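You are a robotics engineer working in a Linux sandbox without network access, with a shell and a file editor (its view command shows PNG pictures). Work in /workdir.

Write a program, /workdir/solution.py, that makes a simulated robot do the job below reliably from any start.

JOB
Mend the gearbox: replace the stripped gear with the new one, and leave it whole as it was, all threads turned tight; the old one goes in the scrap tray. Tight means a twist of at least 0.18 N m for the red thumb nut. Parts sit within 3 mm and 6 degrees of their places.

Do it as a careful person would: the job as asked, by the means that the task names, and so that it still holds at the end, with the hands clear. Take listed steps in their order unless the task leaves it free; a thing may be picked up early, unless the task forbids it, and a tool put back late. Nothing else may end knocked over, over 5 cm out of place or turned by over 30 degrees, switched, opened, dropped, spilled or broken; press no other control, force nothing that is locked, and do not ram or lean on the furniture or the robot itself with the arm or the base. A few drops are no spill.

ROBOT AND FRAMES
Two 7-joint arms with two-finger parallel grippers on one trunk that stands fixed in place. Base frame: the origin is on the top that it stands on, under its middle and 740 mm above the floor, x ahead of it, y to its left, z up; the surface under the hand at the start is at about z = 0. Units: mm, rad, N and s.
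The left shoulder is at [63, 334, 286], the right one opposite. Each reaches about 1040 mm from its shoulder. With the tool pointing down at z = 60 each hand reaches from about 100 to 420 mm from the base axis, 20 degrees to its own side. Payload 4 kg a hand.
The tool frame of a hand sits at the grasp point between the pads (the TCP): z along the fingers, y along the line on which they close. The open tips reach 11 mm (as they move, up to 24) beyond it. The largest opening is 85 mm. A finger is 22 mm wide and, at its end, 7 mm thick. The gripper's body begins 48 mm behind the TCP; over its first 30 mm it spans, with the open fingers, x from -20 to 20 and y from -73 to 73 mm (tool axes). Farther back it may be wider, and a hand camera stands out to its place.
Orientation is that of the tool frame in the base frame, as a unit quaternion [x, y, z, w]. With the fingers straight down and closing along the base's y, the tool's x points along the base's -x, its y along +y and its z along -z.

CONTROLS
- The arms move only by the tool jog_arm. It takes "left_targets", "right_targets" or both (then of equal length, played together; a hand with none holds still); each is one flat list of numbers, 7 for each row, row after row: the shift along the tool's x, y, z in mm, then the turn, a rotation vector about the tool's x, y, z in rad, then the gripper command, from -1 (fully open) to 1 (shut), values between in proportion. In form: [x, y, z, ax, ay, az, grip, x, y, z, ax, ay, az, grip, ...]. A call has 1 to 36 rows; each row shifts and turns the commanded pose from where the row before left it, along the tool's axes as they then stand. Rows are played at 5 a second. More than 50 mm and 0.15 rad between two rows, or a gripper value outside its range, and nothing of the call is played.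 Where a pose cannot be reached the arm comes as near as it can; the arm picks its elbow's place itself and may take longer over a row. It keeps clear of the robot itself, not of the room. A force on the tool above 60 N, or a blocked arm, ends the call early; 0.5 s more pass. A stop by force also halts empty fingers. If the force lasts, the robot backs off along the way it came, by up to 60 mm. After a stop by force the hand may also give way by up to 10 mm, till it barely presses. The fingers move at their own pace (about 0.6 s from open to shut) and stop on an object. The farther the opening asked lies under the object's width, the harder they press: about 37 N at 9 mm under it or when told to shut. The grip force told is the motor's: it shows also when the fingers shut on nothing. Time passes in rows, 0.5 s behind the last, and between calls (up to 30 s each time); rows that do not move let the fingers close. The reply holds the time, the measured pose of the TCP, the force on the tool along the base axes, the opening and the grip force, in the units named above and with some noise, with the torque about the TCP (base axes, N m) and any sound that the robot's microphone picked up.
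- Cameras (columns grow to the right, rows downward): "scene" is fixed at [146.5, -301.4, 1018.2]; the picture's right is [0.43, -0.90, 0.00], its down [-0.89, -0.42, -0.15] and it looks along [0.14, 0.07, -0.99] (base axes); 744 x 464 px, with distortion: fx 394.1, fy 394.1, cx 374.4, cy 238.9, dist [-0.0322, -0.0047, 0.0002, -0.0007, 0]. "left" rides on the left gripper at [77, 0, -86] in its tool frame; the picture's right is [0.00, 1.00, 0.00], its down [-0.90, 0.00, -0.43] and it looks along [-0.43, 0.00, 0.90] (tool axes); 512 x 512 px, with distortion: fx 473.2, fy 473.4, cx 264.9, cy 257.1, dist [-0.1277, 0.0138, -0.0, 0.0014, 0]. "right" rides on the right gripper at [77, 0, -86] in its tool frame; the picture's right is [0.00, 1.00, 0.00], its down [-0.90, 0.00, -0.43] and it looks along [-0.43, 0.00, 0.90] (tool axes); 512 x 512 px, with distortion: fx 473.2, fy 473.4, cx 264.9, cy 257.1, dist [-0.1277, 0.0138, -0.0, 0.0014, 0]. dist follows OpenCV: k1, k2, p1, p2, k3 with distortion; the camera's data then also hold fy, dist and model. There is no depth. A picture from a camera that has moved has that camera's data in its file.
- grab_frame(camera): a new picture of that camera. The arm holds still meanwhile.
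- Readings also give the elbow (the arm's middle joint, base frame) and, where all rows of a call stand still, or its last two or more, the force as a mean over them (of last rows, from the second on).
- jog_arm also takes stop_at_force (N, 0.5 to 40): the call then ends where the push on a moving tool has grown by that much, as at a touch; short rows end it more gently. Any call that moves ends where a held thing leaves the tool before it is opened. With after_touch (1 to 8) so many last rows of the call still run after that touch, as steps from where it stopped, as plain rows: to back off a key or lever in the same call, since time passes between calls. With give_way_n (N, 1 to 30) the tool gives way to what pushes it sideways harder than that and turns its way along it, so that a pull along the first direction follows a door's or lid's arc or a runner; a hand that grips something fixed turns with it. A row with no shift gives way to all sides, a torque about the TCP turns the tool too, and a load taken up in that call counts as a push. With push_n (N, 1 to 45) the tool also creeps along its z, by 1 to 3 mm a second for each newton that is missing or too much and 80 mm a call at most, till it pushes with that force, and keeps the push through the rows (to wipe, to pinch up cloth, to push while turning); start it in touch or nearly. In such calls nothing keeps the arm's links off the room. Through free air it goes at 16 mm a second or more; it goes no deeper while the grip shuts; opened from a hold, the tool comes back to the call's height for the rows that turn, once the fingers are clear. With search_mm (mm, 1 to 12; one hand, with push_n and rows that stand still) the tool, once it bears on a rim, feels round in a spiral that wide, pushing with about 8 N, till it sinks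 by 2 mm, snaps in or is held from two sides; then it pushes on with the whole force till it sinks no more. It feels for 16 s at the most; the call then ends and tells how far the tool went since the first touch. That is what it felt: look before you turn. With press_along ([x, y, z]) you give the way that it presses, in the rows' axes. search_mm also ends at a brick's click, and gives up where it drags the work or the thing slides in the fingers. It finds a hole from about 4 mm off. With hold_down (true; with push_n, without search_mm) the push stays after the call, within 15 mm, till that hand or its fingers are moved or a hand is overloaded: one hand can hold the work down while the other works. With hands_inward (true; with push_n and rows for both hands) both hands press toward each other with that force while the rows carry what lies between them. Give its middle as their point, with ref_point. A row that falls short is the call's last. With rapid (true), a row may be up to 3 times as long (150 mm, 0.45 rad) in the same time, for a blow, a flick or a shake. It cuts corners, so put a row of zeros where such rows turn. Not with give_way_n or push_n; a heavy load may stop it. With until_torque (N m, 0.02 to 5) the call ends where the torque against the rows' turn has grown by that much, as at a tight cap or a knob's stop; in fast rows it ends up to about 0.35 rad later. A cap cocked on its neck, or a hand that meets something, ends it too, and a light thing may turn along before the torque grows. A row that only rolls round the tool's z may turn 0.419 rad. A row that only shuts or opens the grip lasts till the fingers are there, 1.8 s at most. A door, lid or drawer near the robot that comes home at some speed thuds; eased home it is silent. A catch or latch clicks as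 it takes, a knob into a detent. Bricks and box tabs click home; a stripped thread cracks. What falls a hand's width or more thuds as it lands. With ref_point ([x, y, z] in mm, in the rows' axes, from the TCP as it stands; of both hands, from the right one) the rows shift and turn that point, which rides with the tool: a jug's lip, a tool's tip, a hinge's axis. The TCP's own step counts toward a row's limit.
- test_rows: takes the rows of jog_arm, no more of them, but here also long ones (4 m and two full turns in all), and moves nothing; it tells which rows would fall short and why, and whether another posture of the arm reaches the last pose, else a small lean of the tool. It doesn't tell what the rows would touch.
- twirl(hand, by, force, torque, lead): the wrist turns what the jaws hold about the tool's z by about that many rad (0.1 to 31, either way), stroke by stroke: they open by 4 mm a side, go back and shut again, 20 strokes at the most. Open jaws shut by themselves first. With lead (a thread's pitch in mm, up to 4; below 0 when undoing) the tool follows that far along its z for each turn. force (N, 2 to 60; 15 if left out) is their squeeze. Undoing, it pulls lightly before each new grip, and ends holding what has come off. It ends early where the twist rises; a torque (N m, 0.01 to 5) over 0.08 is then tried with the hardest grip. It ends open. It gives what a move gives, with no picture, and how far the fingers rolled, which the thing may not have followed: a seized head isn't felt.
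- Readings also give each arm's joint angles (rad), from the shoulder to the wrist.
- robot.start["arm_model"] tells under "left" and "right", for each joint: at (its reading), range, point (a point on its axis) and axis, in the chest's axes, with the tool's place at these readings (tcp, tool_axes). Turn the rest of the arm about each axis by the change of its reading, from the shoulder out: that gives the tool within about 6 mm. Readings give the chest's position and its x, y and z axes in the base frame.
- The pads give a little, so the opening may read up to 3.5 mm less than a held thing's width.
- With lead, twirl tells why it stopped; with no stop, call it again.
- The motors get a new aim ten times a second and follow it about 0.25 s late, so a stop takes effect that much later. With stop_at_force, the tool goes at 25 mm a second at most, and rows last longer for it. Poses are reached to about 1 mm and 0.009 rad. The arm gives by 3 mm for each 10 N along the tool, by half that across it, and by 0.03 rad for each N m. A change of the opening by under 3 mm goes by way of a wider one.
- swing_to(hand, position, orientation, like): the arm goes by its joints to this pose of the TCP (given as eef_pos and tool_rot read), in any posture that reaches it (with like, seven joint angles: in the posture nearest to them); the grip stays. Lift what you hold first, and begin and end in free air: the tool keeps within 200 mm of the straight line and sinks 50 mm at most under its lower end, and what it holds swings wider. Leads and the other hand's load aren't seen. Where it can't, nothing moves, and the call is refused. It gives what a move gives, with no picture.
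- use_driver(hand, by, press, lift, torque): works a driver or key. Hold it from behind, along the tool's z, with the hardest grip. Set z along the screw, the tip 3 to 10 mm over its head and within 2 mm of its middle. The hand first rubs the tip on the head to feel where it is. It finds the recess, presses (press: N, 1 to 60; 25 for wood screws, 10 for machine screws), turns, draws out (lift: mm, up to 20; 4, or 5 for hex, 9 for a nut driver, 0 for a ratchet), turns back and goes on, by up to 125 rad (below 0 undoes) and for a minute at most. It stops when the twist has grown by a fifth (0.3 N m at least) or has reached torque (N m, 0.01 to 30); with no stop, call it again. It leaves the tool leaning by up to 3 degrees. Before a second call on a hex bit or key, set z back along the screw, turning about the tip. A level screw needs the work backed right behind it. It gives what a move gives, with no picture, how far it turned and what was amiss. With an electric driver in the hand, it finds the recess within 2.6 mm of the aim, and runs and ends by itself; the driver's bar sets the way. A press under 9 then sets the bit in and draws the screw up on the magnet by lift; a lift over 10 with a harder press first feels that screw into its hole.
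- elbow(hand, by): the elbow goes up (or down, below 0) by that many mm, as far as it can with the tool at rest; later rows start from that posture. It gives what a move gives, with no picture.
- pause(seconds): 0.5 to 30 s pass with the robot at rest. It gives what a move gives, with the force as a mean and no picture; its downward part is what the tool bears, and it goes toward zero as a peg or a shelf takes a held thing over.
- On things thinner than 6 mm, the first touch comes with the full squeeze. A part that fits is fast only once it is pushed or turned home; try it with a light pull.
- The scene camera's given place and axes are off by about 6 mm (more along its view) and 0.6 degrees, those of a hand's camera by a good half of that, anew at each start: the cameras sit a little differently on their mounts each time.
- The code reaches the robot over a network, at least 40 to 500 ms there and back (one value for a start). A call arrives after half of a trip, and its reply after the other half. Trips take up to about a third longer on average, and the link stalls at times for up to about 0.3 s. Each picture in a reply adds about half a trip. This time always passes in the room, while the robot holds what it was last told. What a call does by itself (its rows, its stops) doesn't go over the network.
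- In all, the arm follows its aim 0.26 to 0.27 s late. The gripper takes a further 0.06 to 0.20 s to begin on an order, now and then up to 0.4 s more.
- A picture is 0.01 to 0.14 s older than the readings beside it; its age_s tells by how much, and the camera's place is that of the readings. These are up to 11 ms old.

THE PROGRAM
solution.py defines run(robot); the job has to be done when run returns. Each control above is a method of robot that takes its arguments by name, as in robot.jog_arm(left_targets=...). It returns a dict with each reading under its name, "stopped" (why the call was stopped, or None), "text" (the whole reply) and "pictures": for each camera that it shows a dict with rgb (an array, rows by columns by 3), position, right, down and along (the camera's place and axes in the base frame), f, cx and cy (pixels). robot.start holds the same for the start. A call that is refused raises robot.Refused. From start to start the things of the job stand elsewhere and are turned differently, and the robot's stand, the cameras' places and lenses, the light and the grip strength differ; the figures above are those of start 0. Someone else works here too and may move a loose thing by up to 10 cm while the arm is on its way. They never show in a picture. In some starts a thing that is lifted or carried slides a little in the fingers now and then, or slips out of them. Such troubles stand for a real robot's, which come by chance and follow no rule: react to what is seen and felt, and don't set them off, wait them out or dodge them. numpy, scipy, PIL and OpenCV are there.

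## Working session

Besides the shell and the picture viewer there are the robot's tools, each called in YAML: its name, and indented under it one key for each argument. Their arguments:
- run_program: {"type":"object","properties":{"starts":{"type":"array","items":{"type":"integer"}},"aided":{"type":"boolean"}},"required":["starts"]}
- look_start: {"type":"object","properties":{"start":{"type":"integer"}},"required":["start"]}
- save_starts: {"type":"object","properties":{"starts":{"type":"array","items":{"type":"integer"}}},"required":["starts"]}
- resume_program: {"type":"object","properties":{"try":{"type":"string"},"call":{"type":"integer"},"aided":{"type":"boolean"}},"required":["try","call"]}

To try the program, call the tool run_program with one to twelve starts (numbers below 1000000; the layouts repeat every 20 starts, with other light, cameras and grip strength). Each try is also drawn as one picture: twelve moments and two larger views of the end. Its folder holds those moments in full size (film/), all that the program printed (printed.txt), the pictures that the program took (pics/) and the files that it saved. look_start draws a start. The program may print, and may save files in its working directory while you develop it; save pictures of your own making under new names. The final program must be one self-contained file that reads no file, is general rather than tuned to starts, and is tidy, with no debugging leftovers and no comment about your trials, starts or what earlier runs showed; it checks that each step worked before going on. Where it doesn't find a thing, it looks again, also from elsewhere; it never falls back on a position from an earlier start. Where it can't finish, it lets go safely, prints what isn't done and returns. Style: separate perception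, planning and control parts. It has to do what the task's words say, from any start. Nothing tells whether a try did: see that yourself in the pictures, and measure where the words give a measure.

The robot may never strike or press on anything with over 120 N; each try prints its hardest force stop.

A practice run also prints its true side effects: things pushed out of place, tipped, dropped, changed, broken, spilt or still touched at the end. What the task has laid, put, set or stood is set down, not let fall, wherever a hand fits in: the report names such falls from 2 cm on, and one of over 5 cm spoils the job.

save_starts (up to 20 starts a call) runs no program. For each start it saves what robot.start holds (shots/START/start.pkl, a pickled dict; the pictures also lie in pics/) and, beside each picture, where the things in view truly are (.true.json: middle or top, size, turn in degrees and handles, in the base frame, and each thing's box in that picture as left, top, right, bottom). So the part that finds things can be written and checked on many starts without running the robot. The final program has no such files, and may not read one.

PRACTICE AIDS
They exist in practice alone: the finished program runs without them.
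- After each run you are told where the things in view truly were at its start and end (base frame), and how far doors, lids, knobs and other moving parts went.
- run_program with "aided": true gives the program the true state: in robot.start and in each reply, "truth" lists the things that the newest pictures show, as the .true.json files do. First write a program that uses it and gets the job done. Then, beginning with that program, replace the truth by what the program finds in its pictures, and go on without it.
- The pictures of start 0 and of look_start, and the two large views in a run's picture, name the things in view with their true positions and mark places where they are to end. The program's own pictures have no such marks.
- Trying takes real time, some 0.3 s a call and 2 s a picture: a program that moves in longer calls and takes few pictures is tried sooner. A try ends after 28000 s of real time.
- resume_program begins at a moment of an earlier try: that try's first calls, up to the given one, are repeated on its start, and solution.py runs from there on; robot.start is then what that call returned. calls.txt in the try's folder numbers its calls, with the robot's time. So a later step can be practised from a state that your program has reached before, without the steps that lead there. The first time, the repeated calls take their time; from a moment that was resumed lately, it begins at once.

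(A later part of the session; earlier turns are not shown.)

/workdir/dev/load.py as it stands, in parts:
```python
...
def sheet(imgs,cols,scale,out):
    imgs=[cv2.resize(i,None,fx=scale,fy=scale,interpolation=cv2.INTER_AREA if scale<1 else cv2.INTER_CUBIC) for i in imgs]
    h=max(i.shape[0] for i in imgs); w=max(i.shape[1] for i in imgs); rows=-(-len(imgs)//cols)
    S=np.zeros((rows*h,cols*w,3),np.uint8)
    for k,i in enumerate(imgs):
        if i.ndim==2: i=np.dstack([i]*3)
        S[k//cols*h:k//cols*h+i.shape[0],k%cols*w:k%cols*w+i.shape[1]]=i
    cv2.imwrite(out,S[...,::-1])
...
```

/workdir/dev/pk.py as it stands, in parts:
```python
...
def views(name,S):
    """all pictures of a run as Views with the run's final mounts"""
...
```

```bash
cd /workdir/dev; for f in S.py mk.sh load.py pk.py db.py fake.py logging_wrap.py oracle.py keep.sh; do echo "#### $f"; cat $f; done
```

```text
#### S.py
import glob
for _f in sorted(glob.glob('/workdir/src/*.py')): exec(compile(open(_f).read(),_f,'exec'))
np.set_printoptions(precision=2,suppress=True,linewidth=200)
#### mk.sh
#!/bin/bash
cd /workdir; cat src/*.py dev/logging_wrap.py "$@" > solution.py; python3 -c "import ast;ast.parse(open('solution.py').read())" && wc -l solution.py
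#### load.py
import pickle, cv2, numpy as np
def load(n):
    d=pickle.load(open(f'/workdir/data/survey/{n}.pkl','rb'))
    for p in d['pics']: p['pic']['rgb']=cv2.imdecode(p['pic']['rgb'],1)
    d['start']=pickle.load(open(f'/workdir/shots/{n}/start.pkl','rb'))
    return d
ALL=[0,1,4,5,6,7,8,9,10,11,13,16]
def sheet(imgs,cols,scale,out):
    imgs=[cv2.resize(i,None,fx=scale,fy=scale,interpolation=cv2.INTER_AREA if scale<1 else cv2.INTER_CUBIC) for i in imgs]
    h=max(i.shape[0] for i in imgs); w=max(i.shape[1] for i in imgs); rows=-(-len(imgs)//cols)
    S=np.zeros((rows*h,cols*w,3),np.uint8)
    for k,i in enumerate(imgs):
        if i.ndim==2: i=np.dstack([i]*3)
        S[k//cols*h:k//cols*h+i.shape[0],k%cols*w:k%cols*w+i.shape[1]]=i
    cv2.imwrite(out,S[...,::-1])
def ortho(v,pose,z,hx,hy,ppm,grid=10,gain=1.4):
    xs=np.arange(-hx,hx,1/ppm); ys=np.arange(hy,-hy,-1/ppm); X,Y=np.meshgrid(xs,ys)
    P=np.dstack([X,Y,np.full_like(X,z)])@pose[:3,:3].T+pose[:3,3]; px=v.project(P).astype(np.float32)
    im=np.clip(cv2.remap(v.image,px[...,0],px[...,1],cv2.INTER_CUBIC)*gain,0,255).astype(np.uint8)
    if grid:
        for x in np.arange(-(hx//grid)*grid,hx,grid):
            for y in np.arange(-(hy//grid)*grid,hy,grid):
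                cv2.circle(im,(int(round((x+hx)*ppm)),int(round((hy-y)*ppm))),2 if x%50==0 and y%50==0 else 1,(255,255,0) if x%50==0 and y%50==0 else (0,255,0),-1)
    return im
#### pk.py
import pickle,cv2,numpy as np,glob
def pics(run):
    out=[]; f=open(run if run.endswith('.pk') else f'/workdir/runs/{run}/pics.pk','rb')
    while True:
        try: out.append(pickle.load(f))
        except Exception: return out
def rgb(p): return cv2.imdecode(p['pic']['rgb'],1)
import os
def run_pics(name): return pics(f'/workdir/data/runs/{name}.pk')
RUNS=sorted(os.path.basename(f)[:-3] for f in glob.glob('/workdir/data/runs/*.pk'))
def views(name,S):
    """all pictures of a run as Views with the run's final mounts"""
    P=run_pics(name); cams={k:S.Camera() for k in ('scene','left','right')}
    for p in P:
        if p['mount'] is not None and not np.allclose(p['mount'],np.eye(4)): cams[p['cam']].mount=p['mount']; cams[p['cam']].calibrated=True
    for p in P:
        q=dict(p['pic']); q['rgb']=rgb(p); p['view']=S.View(q,cams[p['cam']],p['tool'],p['width']); p['run']=name
    return P
#### db.py
import S; from S import *; from pk import *; from load import sheet,ortho
K={k.name:k for k in (NUT,COVER,LONG_SLEEVE,SHORT_SLEEVE,ORANGE_GEAR,GREEN_GEAR,NEW_GEAR,OLD_GEAR)}
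TN={NUT:'red thumb nut',COVER:'clear gearbox cover',LONG_SLEEVE:'long sleeve',SHORT_SLEEVE:'short sleeve',ORANGE_GEAR:'orange output gear',GREEN_GEAR:'green gear',NEW_GEAR:'new gear',OLD_GEAR:'stripped gear'}
np.set_printoptions(precision=2,suppress=True,linewidth=200)
def nearest(p,kind):
    c=[q for q in p['parts'] if q[0]==kind.name and q[2] is not None]
    return min(c,key=lambda q:np.linalg.norm(q[2][:2,3]-p['tool'][:2,3]))
def truth(p,kind,near):
    c=[t for t in p['truth'] if t['name']==TN[kind]]
    return min(c,key=lambda t:np.linalg.norm(np.array(t['centre'])-near)) if c else None
def rect(v,pose,z,x0,x1,y0,y1,ppm):
    X,Y=np.meshgrid(np.arange(x0,x1,1/ppm),np.arange(y1,y0,-1/ppm)); P=carried(pose,np.dstack([X,Y,np.full_like(X,z)])); px=v.project(P).astype(np.float32)
    return cv2.remap(v.image,px[...,0],px[...,1],cv2.INTER_CUBIC),(v.inside(px,3)&~v.at(v.mask('fingers'),P))
#### fake.py
from S import *; from load import load,ALL,sheet
import sys,time,pickle,traceback,os
class Fake:
    class Refused(Exception): pass
    def __init__(s,start):
        s.start=start; s.t=0; s.pose={k:rigid(start[k+'_eef_pos'],Rotation.from_quat(start[k+'_tool_rot']).as_rotvec()) for k in ('left','right')}
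        s.w={'left':85.,'right':85.}; s.job=None; s.trail=[]; s.turn=0; s.last=None
    def rep(s,stopped=None,fz=0):
        r=dict(stopped=stopped,text='',t=s.t)
        for h in s.job.hands:
            k=h.side; P=s.pose[k]; st=np.array([*P[:3,3],bearing(P[:2,1])+TURN/4,np.arctan2(P[2,0],-P[2,2])]); wr=h.arm.wrist(st); al=wr-h.arm.shoulder
            up=np.cross(al,np.cross(UP,al)); roll=wrap(st[3]-h.arm.azimuth(st))
            r.update({k+'_eef_pos':P[:3,3].copy(),k+'_tool_rot':Rotation.from_matrix(P[:3,:3]).as_quat(),k+'_ft_force':[0,0,fz],k+'_gripper_width':s.w[k],k+'_joint angles':[0]*6+[roll*h.arm.roll_sign],k+'_elbow':h.arm.shoulder+al/2+200*up/np.linalg.norm(up)})
        return r
    def jog_arm(s,left_targets=None,right_targets=None,stop_at_force=None,until_torque=None,**k):
        side='left' if left_targets else 'right'; rows=np.reshape(left_targets or right_targets,(-1,7)); h=[h for h in s.job.hands if h.side==side][0]
        assert len(rows)<=36; s.t+=.8
        if np.abs(rows[:,2]).max()>.5: s.pull=rows[:,2].min()<-2.5 and rows[:,2].min()>-4
        for r in rows:
            if np.linalg.norm(r[:3])>50 or (np.linalg.norm(r[3:6])>.15 and (np.abs(r[[0,1,3,4]]).max()>0 or abs(r[5])>.419)): raise s.Refused(str(r))
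        for r in rows:
            P0=s.pose[side]; P=P0@rigid(r[:3],r[3:6]); s.t+=max(.2,np.linalg.norm(r[:3])/25 if stop_at_force else 0)
            w=(1-r[6])/2*85; near=min((p for p in s.job.bench.parts if p.pose is not None),key=lambda p:np.linalg.norm(carried(p.pose,(0,0,p.kind.grip_height))-carried(P,(0,0,24))),default=Part(NUT))
            s.w[side]=max(w,(h.load or near).kind.grip_width)
            if h.load and stop_at_force and P[2,3]<P0[2,3]:
                L=P@h.held; onseat=np.linalg.norm(L[:2,3]-h.load.seat[:2,3])<2; T=s.job.bench.tray
                floor=(79 if h.load.kind is NUT else h.load.seat[2,3]) if onseat else 4 if np.linalg.norm(L[:2,3]-T[:2,3])<40 else 0
                if L[2,3]<floor: P[2,3]+=floor-L[2,3]; s.pose[side]=P; s.turn=0; s.last=None; return s.rep("row's line")
            if h.load and h.load.kind is NUT and r[6]==1 and np.linalg.norm((P@h.held)[:2,3]-h.load.seat[:2,3])<2 and P[2,3]<115:
                if h.load.place=='seat':
                    if s.last is not h.load: s.turn=0; s.last=h.load
                    s.turn-=r[5]
                else:
                    s.turn+=r[5]
                    if until_torque and s.turn>35: s.pose[side]=P; return s.rep('torque')
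            if h.load and h.load.kind is NUT and stop_at_force and P[2,3]>P0[2,3] and P[2,3]<118 and ((s.turn<34) if h.load.place=='seat' else s.turn>1 and s.last is not h.load): return s.rep("row's line")
            s.pose[side]=P; s.trail.append(P[:3,3].copy())
        att=False
        return s.rep(None,-6 if att else 0)
    def test_rows(s,left_targets=None,right_targets=None):
        assert len(left_targets or right_targets)<=36*7,len(left_targets or right_targets)/7
        return dict(text='every row is in reach')
    def elbow(s,**k): return s.rep()
def dry(n):
    d=load(n); F=Fake(d['start']); J=F.job=Job(F); B=J.bench; H={h.side:h for h in J.hands}
    cams={'scene':J.scene_camera,**{k:h.camera for k,h in H.items()}}
    vs=[View(p['pic'],cams[p['cam']],p['tool'],p['width']) for p in d['pics']]; vs[12:12]=[View(d['start']['pictures']['scene'],cams['scene'])]
    sc=iter(vs[12:14]); 
    def scene(): v=next(sc); B.map.carve(v); return v
    def pano(h):
        r=vs[:6] if h.side=='left' else vs[6:12]
        for v in r: B.map.carve(v)
        az,rad=h.arm.as_polar(h.stance)[:2]; h.move(h.arm.polar(az,np.clip(rad,330,420),HIGH)); return r
    J.scene,J.panorama=scene,pano; cnt=[0]
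    def look(): cnt[0]+=1; return vs[14+cnt[0]%len(vs[14:])]
    for h in J.hands: h.look=look
    g=d['truth']['new gear']; J.first_sight=lambda v:upright(*g['centre'][:2],0,np.radians(g['yaw']))
    J.recover=lambda t:print('RETRY',t); J.sight=lambda v,p:p.pose; J.note_hold=J.check_hold=lambda h:None
    marks=[]; lg=J.let_go; co=J.close_on; log=[]
    def let_go(h,place,o): p=h.load; lg(h,place,o); marks.append(p.kind.solids(p.pose)); log.append('>%s%.1f/%.2f'%(place[:2],h.arm.as_polar(o.stance)[3],o.stance[4]))
    def close_on(h,p,o): co(h,p,o); log.append('| %s %s r%.1f c%.1f'%(p.kind.name[:3],h.side[0],h.arm.as_polar(o.stance)[3],o.cost))
    J.let_go,J.close_on=let_go,close_on; t0=time.time()
    try: J.mend()
    except Exception: print(traceback.format_exc()[-300:])
    print(n,J.main.side,'views',cnt[0],'sim %.0f cpu %.0f'%(F.t,time.time()-t0),' '.join(log))
    k=5; im=cv2.resize(cv2.applyColorMap((B.map.height/288*255).astype(np.uint8),cv2.COLORMAP_BONE),None,fx=k,fy=k,interpolation=0)
    X=np.moveaxis(np.indices(im.shape[:2]),0,-1)/k*8+B.map.CORNER-4
    for sol in B.solids()+sum(marks,[]): im[np.abs(sol.flat_distance(X))<1.5]=(255,200,0)
    tr=((np.array(F.trail)[:,1::-1]-B.map.CORNER[::-1]+4)/8*k).astype(np.int32)
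    for a,b in zip(tr,tr[1:]):
        if np.linalg.norm(a-b)<40: cv2.line(im,tuple(a.tolist()),tuple(b.tolist()),(0,200,0),1)
    return im[::-1,::-1][100:,150:-150]
if __name__=='__main__':
    ims=[dry(int(n)) for n in sys.argv[2:]]; sheet(ims,2,0.85,sys.argv[1])
#### logging_wrap.py


# ---- development only: logging
import pickle, time, traceback, functools
np.set_printoptions(precision=1, suppress=True, linewidth=220)
LOG=open('log.txt','w'); PICS=open('pics.pk','wb'); STATE=dict(t=0,calls=0,truth=[],tag='',job=None,real=time.time(),n=0)
def say(*a): print('%6.1f #%d'%(STATE['t'],STATE['calls']),*a,file=LOG,flush=True)
class Spy:
    def __init__(s,r): s.r=r; s.start=r.start; s.Refused=r.Refused
    def __getattr__(s,name):
        f=getattr(s.r,name)
        def call(**k):
            STATE['calls']+=1
            rep=f(**k); STATE['t']=rep.get('t',STATE['t']); STATE['truth']=rep.get('truth',[])
            if name=='grab_frame':
                p=dict(rep['pictures'][k['camera']]); p['rgb']=cv2.imencode('.png',p['rgb'])[1]; J=STATE['job']
                h=[h for h in J.hands if h.side==k['camera']]; h=h[0] if h else None
                pickle.dump(dict(n=STATE['n'],tag=STATE['tag'],cam=k['camera'],pic=p,truth=STATE['truth'],t=STATE['t'],tool=h and h.pose,width=h and h.width,mount=h and h.camera.mount,box=J.bench.box,
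                    load=h and h.load and h.load.kind.name,held=h and h.held,parts=[(q.kind.name,q.place,q.pose) for q in J.bench.parts]),PICS); PICS.flush(); STATE['n']+=1
            elif name=='test_rows':
                if 'every row' not in rep['text']: say('   test_rows:',rep['text'][:150])
            elif rep.get('stopped') or 'sound' in rep['text'] or 'short' in rep['text'] or 'leant' in rep['text']:
                side='left' if 'left_targets' in k or k.get('hand')=='left' else 'right'
                say('   reply',np.array(rep[side+'_eef_pos']),'F',np.array(rep[side+'_ft_force']),'w',rep[side+'_gripper_width'],' | '.join(l for l in rep['text'].split('\n') if not l.startswith(('left_','right_','chest','t:','left joints','right joints'))).split('; the commanded')[0].replace('the force on the tool changed by as much as was asked','touch')[:230])
            return rep
        return call
def brief(x):
    if isinstance(x,Hand): return x.side
    if isinstance(x,Part): return x.kind.name
    if isinstance(x,Kind): return x.name
    if isinstance(x,Option): return 'opt%s h%.2f l%.2f c%.1f'%(x.stance[:3],x.stance[3],x.stance[4],x.cost)
    if isinstance(x,np.ndarray) and x.shape==(4,4): return 'pose%s y%.1f t%.1f'%(x[:3,3],np.degrees(yaw_of(x)),np.degrees(np.arccos(min(1,abs(x[2,2])))))
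    if isinstance(x,(float,np.floating)): return '%.2f'%x
    if isinstance(x,(str,int,bool,np.bool_,type(None))): return str(x)
    if isinstance(x,(list,tuple)) and len(x)<4: return '['+','.join(brief(y) for y in x)+']'
    return '.'
def trace(cls,*names):
    for name in names:
        def wrapd(f,name):
            @functools.wraps(f)
            def g(self,*a,**k):
                old=STATE['tag']; STATE['tag']=old+'/'+name+''.join(':'+x.kind.name for x in a if isinstance(x,Part))
                try: r=f(self,*a,**k)
                except Exception as e: say('  '*old.count('/')+name,*map(brief,a),'RAISED',repr(e)[:150]); raise
                finally: STATE['tag']=old
                say('  '*old.count('/')+name,*map(brief,a),'->',brief(r)); return r
            return g
        if hasattr(cls,name): setattr(cls,name,wrapd(getattr(cls,name),name))
#### oracle.py

NAMES={NUT:'red thumb nut',COVER:'clear gearbox cover',LONG_SLEEVE:'long sleeve',SHORT_SLEEVE:'short sleeve',ORANGE_GEAR:'orange output gear',GREEN_GEAR:'green gear',NEW_GEAR:'new gear',OLD_GEAR:'stripped gear'}
OFF=np.zeros(3); SEEN={}
def true_pose(kind,near,truth=None):
    c=[t for t in (truth or STATE['truth']) if t['name']==NAMES[kind] and 'centre' in t]
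    if not c: return None,None
    t=min(c,key=lambda t:np.linalg.norm(np.array(t['centre'])-near)); P=upright(*(np.array(t['centre'])+OFF-[0,0,kind.height/2]),np.radians(t['yaw']))
    return P@upright({COVER:KNOB}.get(kind,0),{OLD_GEAR:-2}.get(kind,0)),t
def first_sight(self,views):
    t=SEEN['new gear']; c=SEEN['clear gearbox cover']; OFF[:2]=np.clip(self.bench.box[:2,3]-c['centre'][:2],-2,2)
    say('box',brief(self.bench.box),'off',OFF,'main',self.main.side,'tray',brief(self.bench.tray)); return true_pose(NEW_GEAR,np.zeros(3),[t])[0]
def sight(self,view,part):
    P,t=true_pose(part.kind,part.pose[:3,3])
    if P is None or np.linalg.norm(P[:3,3]-part.pose[:3,3])>110:
        say('   NOT IN TRUTH')
        if part.place!='table': return part.pose
        for v in self.views_of(self.active,part.pose[:3,3],330,(0,-2,2)):
            P,t=true_pose(part.kind,part.pose[:3,3])
            if P is not None: break
    d=P[:3,3]-part.pose[:3,3]; say('   truth',t['centre'],t['yaw'],t['tilt'],'d',d,'dyaw %.1f'%np.degrees(wrap(yaw_of(P)-yaw_of(part.pose))), 'MOVED' if np.linalg.norm(d)>4 else '')
    if np.linalg.norm(d[:2])>2: return upright(*P[:2,3],part.pose[2,3],yaw_of(P))
    return upright(*part.pose[:3,3],yaw_of(P)) if part.kind.teeth else part.pose
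def note_hold(self,hand):
    hand.look(); P,t=true_pose(hand.load.kind,hand.load_pose[:3,3])
    if P is None: say('   NOT IN TRUTH'); return
    d=(np.linalg.inv(hand.pose)@P)[:3,3]-hand.held[:3,3]; dy=wrap(yaw_of(P)-yaw_of(hand.load_pose))
    say('   hold w',hand.width,'held',hand.held[:3,3],'d',d,'dyaw %.1f'%np.degrees(dy),'tilt',t['tilt'],'miss',hand.pose[:3,3]-hand.stance[:3],'SLID' if np.linalg.norm(d)>3 or t['tilt']>2 else '')
    if np.linalg.norm(d)>3: hand.held[:3,3]+=d
    if hand.load.kind.teeth and abs(dy)>0.025: hand.held=hand.held@upright(0,0,0,dy)
def recover(self,trouble):
    hand=self.active; say('RECOVER',trouble); part=hand.load
    if part is None: return
    if hand.holding:
        if part.place!='hand': part.place='hand'
        self.park(hand); return
    hand.load=None; last=hand.pose[:3,3]*[1,1,0]; part.place='table'; part.pose=None; hand.set_opening(OPEN); hand.look(); self.scene()
    others=[p.pose[:3,3] for p in self.bench.parts if p.kind is part.kind and p is not part]; found=None
    for v in self.views_of(hand,last,330,(-2,0,2)):
        for t in STATE['truth']:
            if t['name']==NAMES[part.kind] and all(np.linalg.norm(np.array(t['centre'])[:2]-o[:2])>12 for o in others): found=t
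    say('DROPPED',part.kind.name,'from',hand.pose[:3,3],last,found,'in box',found and carried(np.linalg.inv(self.bench.box),found['centre']))
    if found is None: raise Stuck('lost')
    list(self.views_of(hand,np.array(found['centre']),170,(-2,-0.7,0.7,2)))
    if found['tilt']>5 and not (found['tilt']>175 and 'sleeve' in found['name']) or found['centre'][2]>part.kind.height/2+2: raise Stuck('tipped')
    part.pose=true_pose(part.kind,np.zeros(3),[found])[0]
Job.recover=recover
Job.first_sight,Job.sight,Job.note_hold,Job.check_hold=first_sight,sight,note_hold,note_hold
_look=Hand.look
def look(self):
    v=_look(self)
    for t in STATE['truth']:
        if 'centre' in t: SEEN.setdefault(t['name'],t)
    return v
Hand.look=look
trace(Job,'survey','activate','grasp','close_on','lift','set_down','approach_seat','insert','confirmed_span','is_attached','unscrew','screw_on','tighten','bring','sight','note_hold','check_hold','stroke')
def run(robot):
    job=STATE['job']=Job(Spy(robot))
    for t in robot.start['truth']:
        if 'centre' in t: SEEN.setdefault(t['name'],t)
    try: job.mend(); print('done')
    except Exception as e:
        say(traceback.format_exc()); print(repr(e))
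        for h in job.hands: h.look()
        job.scene()
    say('real',time.time()-STATE['real'])
#### keep.sh
#!/bin/bash
# keep pictures of the runs with the given prefix
for d in /workdir/runs/$1_*; do n=$(basename $d); mkdir -p /workdir/data/$n; cp -n $d/pics/* /workdir/data/$n/ 2>/dev/null; done
```

View /workdir/start0/pics/000_scene.png

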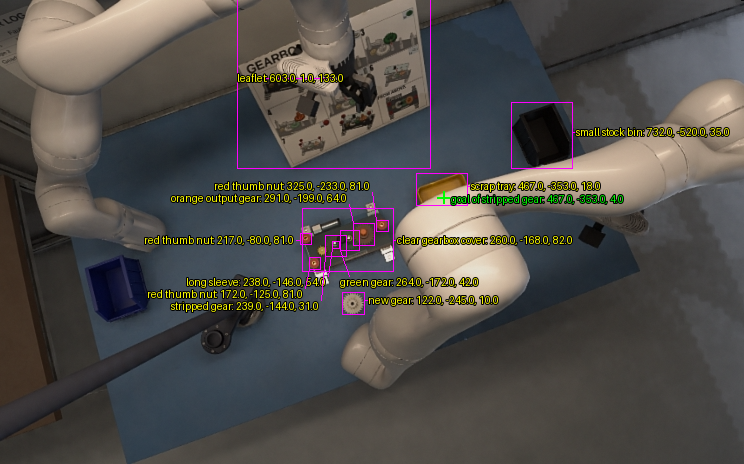

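```bash
cd /workdir/dev; cat > v1.py <<'E'
from db import *
import sys
P=views(sys.argv[1],S)
for p in P: print(p['n'],p['cam'][0],p['tag'].replace('/bring:','')[-70:],p['load'],'%.1f'%(p['width'] or 0), None if p['tool'] is None else p['tool'][:3,3])
E
python3 v1.py 015_start2 | awk 'NR>28' | cut -c1-140
```

```text
28 r /survey None 85.3 [215.4 -66.  154.8]
29 r /survey None 85.3 [191.2 -52.8 154.6]
30 r /survey None 85.3 [196.8 -24.1 155.3]
31 r thumb nut/unscrew:thumb nut/close_on:thumb nut/note_hold thumb nut 25.1 [182.8 139.9 101.9]
32 r thumb nut/unscrew:thumb nut/note_hold thumb nut 25.1 [181.7 140.7 114.7]
33 r thumb nut/set_down/check_hold thumb nut 25.1 [201.5 224.1  99.4]
34 r thumb nut/set_down None 37.1 [201.3 224.4 100. ]
35 r thumb nut/unscrew:thumb nut/close_on:thumb nut/note_hold thumb nut 25.3 [247.1 139.8 102. ]
36 r thumb nut/unscrew:thumb nut/note_hold thumb nut 25.6 [246.5 140.1 114.7]
37 r thumb nut/set_down/check_hold thumb nut 25.6 [343.3  31.6  98.3]
38 r thumb nut/set_down None 37.5 [343.9  30.2 100.1]
39 r thumb nut/unscrew:thumb nut/close_on:thumb nut/note_hold thumb nut 25.9 [214.9 -43.9 101.5]
40 r thumb nut/unscrew:thumb nut/note_hold thumb nut 26.1 [213.4 -42.8 113.2]
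41 r thumb nut/set_down/check_hold thumb nut 26.1 [ 320.7 -112.1   97.5]
42 r thumb nut/set_down None 37.8 [ 321.  -112.9   98.3]
43 r cover/grasp:cover None 33.6 [212.7  61.8 137.1]
44 r cover/grasp:cover/close_on:cover/note_hold cover 22.0 [214.8  60.7 103.8]
45 r cover/set_down/check_hold cover 22.0 [ 415.  -279.9  106.7]
46 r cover/set_down None 33.9 [ 416.1 -280.3  107.1]
47 r long sleeve/grasp:long sleeve None 26.8 [215.   78.5 128.1]
48 r long sleeve/grasp:long sleeve/close_on:long sleeve/note_hold long sleeve 14.8 [215.1  78.5  76.3]
49 r long sleeve/set_down/check_hold long sleeve 14.8 [346.2 104.   97.1]
50 r long sleeve/set_down None 26.7 [344.2 104.7  96.2]
51 r short sleeve/grasp:short sleeve None 26.7 [214.3  41.1 119.4]
52 r short sleeve/grasp:short sleeve/close_on:short sleeve/note_hold short sleeve 15.1 [214.5  42.8  80. ]
53 r short sleeve/set_down/check_hold short sleeve 15.1 [343.4 200.9  89.1]
54 r short sleeve/set_down None 26.6 [343.6 200.1  90.9]
55 r orange gear/grasp:orange gear None 28.2 [214.2   4.2 145.5]
56 r orange gear/grasp:orange gear/close_on:orange gear/note_hold orange gear 16.4 [214.2   3.6  94.7]
57 r orange gear/set_down/check_hold orange gear 16.4 [ 56.5 152.3 115.5]
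58 r orange gear/set_down None 28.1 [ 54.7 151.7 113.5]
59 r green gear/grasp:green gear None 39.4 [213.1  43.  127. ]
60 r green gear/grasp:green gear/close_on:green gear/note_hold green gear 27.5 [215.1  43.5  68.8]
61 r green gear/set_down/check_hold green gear 27.5 [ 539.9 -324.    94.3]
62 r green gear/set_down None 40.2 [ 539.6 -326.8   99. ]
63 r stripped gear/grasp:stripped gear None 40.2 [213.6  82.  135.6]
64 r stripped gear/grasp:stripped gear/close_on:stripped gear/note_hold stripped gear 27.4 [215.   80.1  57.7]
65 r stripped gear/set_down/check_hold stripped gear 27.4 [ 234.2 -210.3  100.2]
66 r stripped gear/set_down None 40.0 [ 234.8 -208.7   97.8]
67 r new gear/grasp:new gear None 40.0 [277.2 275.6  96.5]
68 r new gear/grasp:new gear None 40.0 [278.8 278.4  96. ]
69 r new gear/grasp:new gear None 40.0 [279.6 222.9  98.2]
70 r new gear/grasp:new gear/close_on:new gear/note_hold new gear 27.0 [277.8 221.1  36.1]
71 r new gear/insert/approach_seat/check_hold new gear 27.0 [213.1  76.4 129.7]
72 r new gear/insert None 40.0 [213.4  78.3 130.7]
73 r green gear/grasp:green gear None 40.0 [ 541.  -322.    96.8]
74 r green gear/grasp:green gear/close_on:green gear/note_hold green gear 27.2 [ 539.5 -324.7   36.3]
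75 r green gear/insert/approach_seat/check_hold green gear 27.2 [214.5  41.8 128.1]
76 r green gear/insert None 40.0 [214.3  41.8 131.4]
77 r orange gear/grasp:orange gear None 27.7 [ 54.2 152.6 113.2]
78 r orange gear/grasp:orange gear/close_on:orange gear/note_hold orange gear 16.2 [ 55.6 152.   51. ]
79 r orange gear/insert/approach_seat/check_hold orange gear 16.2 [214.5   3.3 145.4]
80 r orange gear/insert None 28.6 [213.2   3.5 145. ]
81 r long sleeve/grasp:long sleeve None 27.8 [344.6 102.   97.1]
82 r long sleeve/grasp:long sleeve/close_on:long sleeve/note_hold long sleeve 14.9 [344.5 103.2  34.4]
83 r long sleeve/insert/approach_seat/check_hold long sleeve 14.9 [214.7  80.3 127.7]
84 r long sleeve/insert None 26.8 [214.8  79.1 126.7]
85 r short sleeve/grasp:short sleeve None 26.8 [344.5 199.9  90.7]
86 r short sleeve/grasp:short sleeve/close_on:short sleeve/note_hold short sleeve 14.8 [343.4 199.6  27.7]
87 r short sleeve/insert/approach_seat/check_hold short sleeve 14.8 [212.7  40.2 120.5]
88 r short sleeve/insert None 26.6 [214.8  44.6 120.9]
89 r cover/grasp:cover None 34.2 [ 415.9 -279.1  109.2]
90 r cover/grasp:cover/close_on:cover/note_hold cover 22.1 [ 417.3 -278.9   36.1]
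91 r cover/insert/approach_seat/check_hold cover 22.1 [215.6  62.9 135.9]
92 r cover/insert None 33.6 [214.5  61.6 136.9]
93 r thumb nut/screw_on:thumb nut/grasp:thumb nut None 37.6 [200.4 224.7  99.6]
94 r mb nut/screw_on:thumb nut/grasp:thumb nut/close_on:thumb nut/note_hold thumb nut 25.2 [199.4 224.9  29.9]
95 r thumb nut/screw_on:thumb nut/check_hold thumb nut 25.2 [183.3 140.4 130.7]
96 r thumb nut/screw_on:thumb nut None 36.9 [182.4 141.3 131.7]
97 r thumb nut/screw_on:thumb nut/grasp:thumb nut None 36.9 [342.1  29.1  98.3]
98 r mb nut/screw_on:thumb nut/grasp:thumb nut/close_on:thumb nut/note_hold thumb nut 25.5 [343.6  31.7  30.8]
99 r thumb nut/screw_on:thumb nut/check_hold thumb nut 25.5 [246.6 139.5 128.4]
100 r thumb nut/screw_on:thumb nut None 37.1 [246.5 139.3 131.4]
101 r thumb nut/screw_on:thumb nut/grasp:thumb nut None 37.1 [ 318.9 -112.2   98. ]
102 r mb nut/screw_on:thumb nut/grasp:thumb nut/close_on:thumb nut/note_hold thumb nut 25.2 [ 321.1 -112.8   30. ]
103 r thumb nut/screw_on:thumb nut/check_hold thumb nut 25.2 [216.1 -43.1 131.9]
104 r thumb nut/screw_on:thumb nut None 38.3 [214.8 -44.6 131. ]
```

```bash
cd /workdir/dev; cat > v2.py <<'E'
from db import *
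import sys
P=views(sys.argv[1],S); ids=[int(a) for a in sys.argv[4:]]
ims=[]
for i in ids:
    im=np.clip(P[i]['view'].image*1.25,0,255).astype(np.uint8).copy(); cv2.putText(im,str(i),(4,20),0,0.7,(255,255,0),2); ims.append(im)
sheet(ims,int(sys.argv[2]),float(sys.argv[3]),'a.png')
E
python3 v2.py 015_start2 4 0.85 43 44 45 46 47 48 49 50 55 56 57 58 59 60 61 62
```

```text
(no output)
```

View /workdir/dev/a.png

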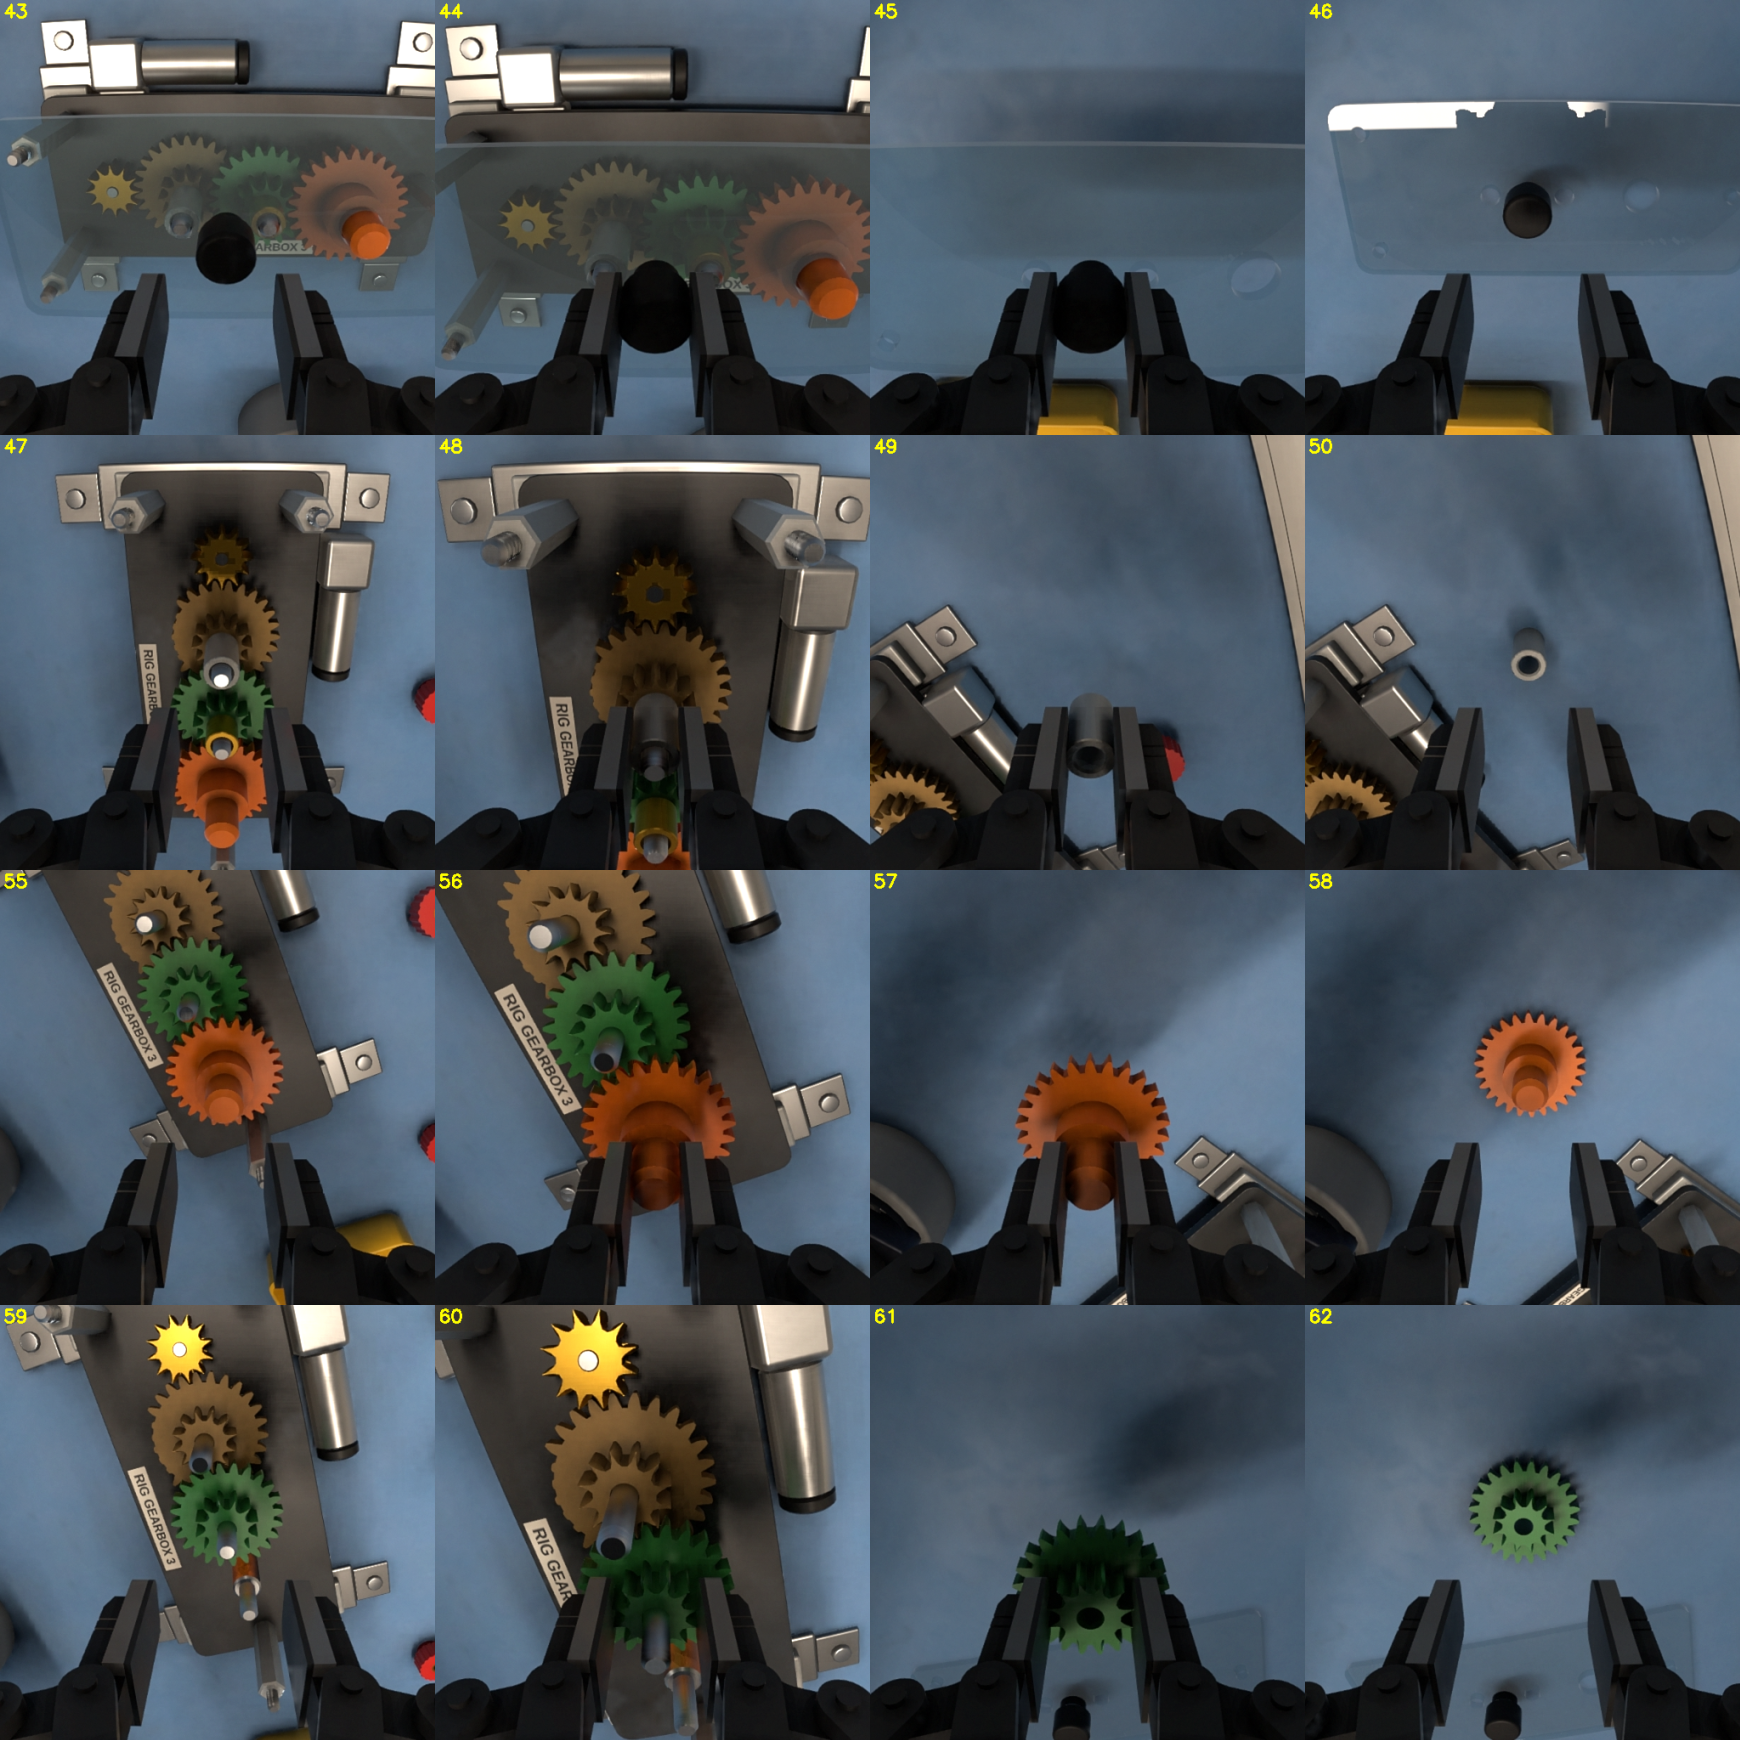

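```bash
cd /workdir/dev; python3 v2.py 015_start2 4 0.85 69 70 71 72 85 86 87 88 89 90 91 92 93 94 95 96
```

```text
(no output)
```

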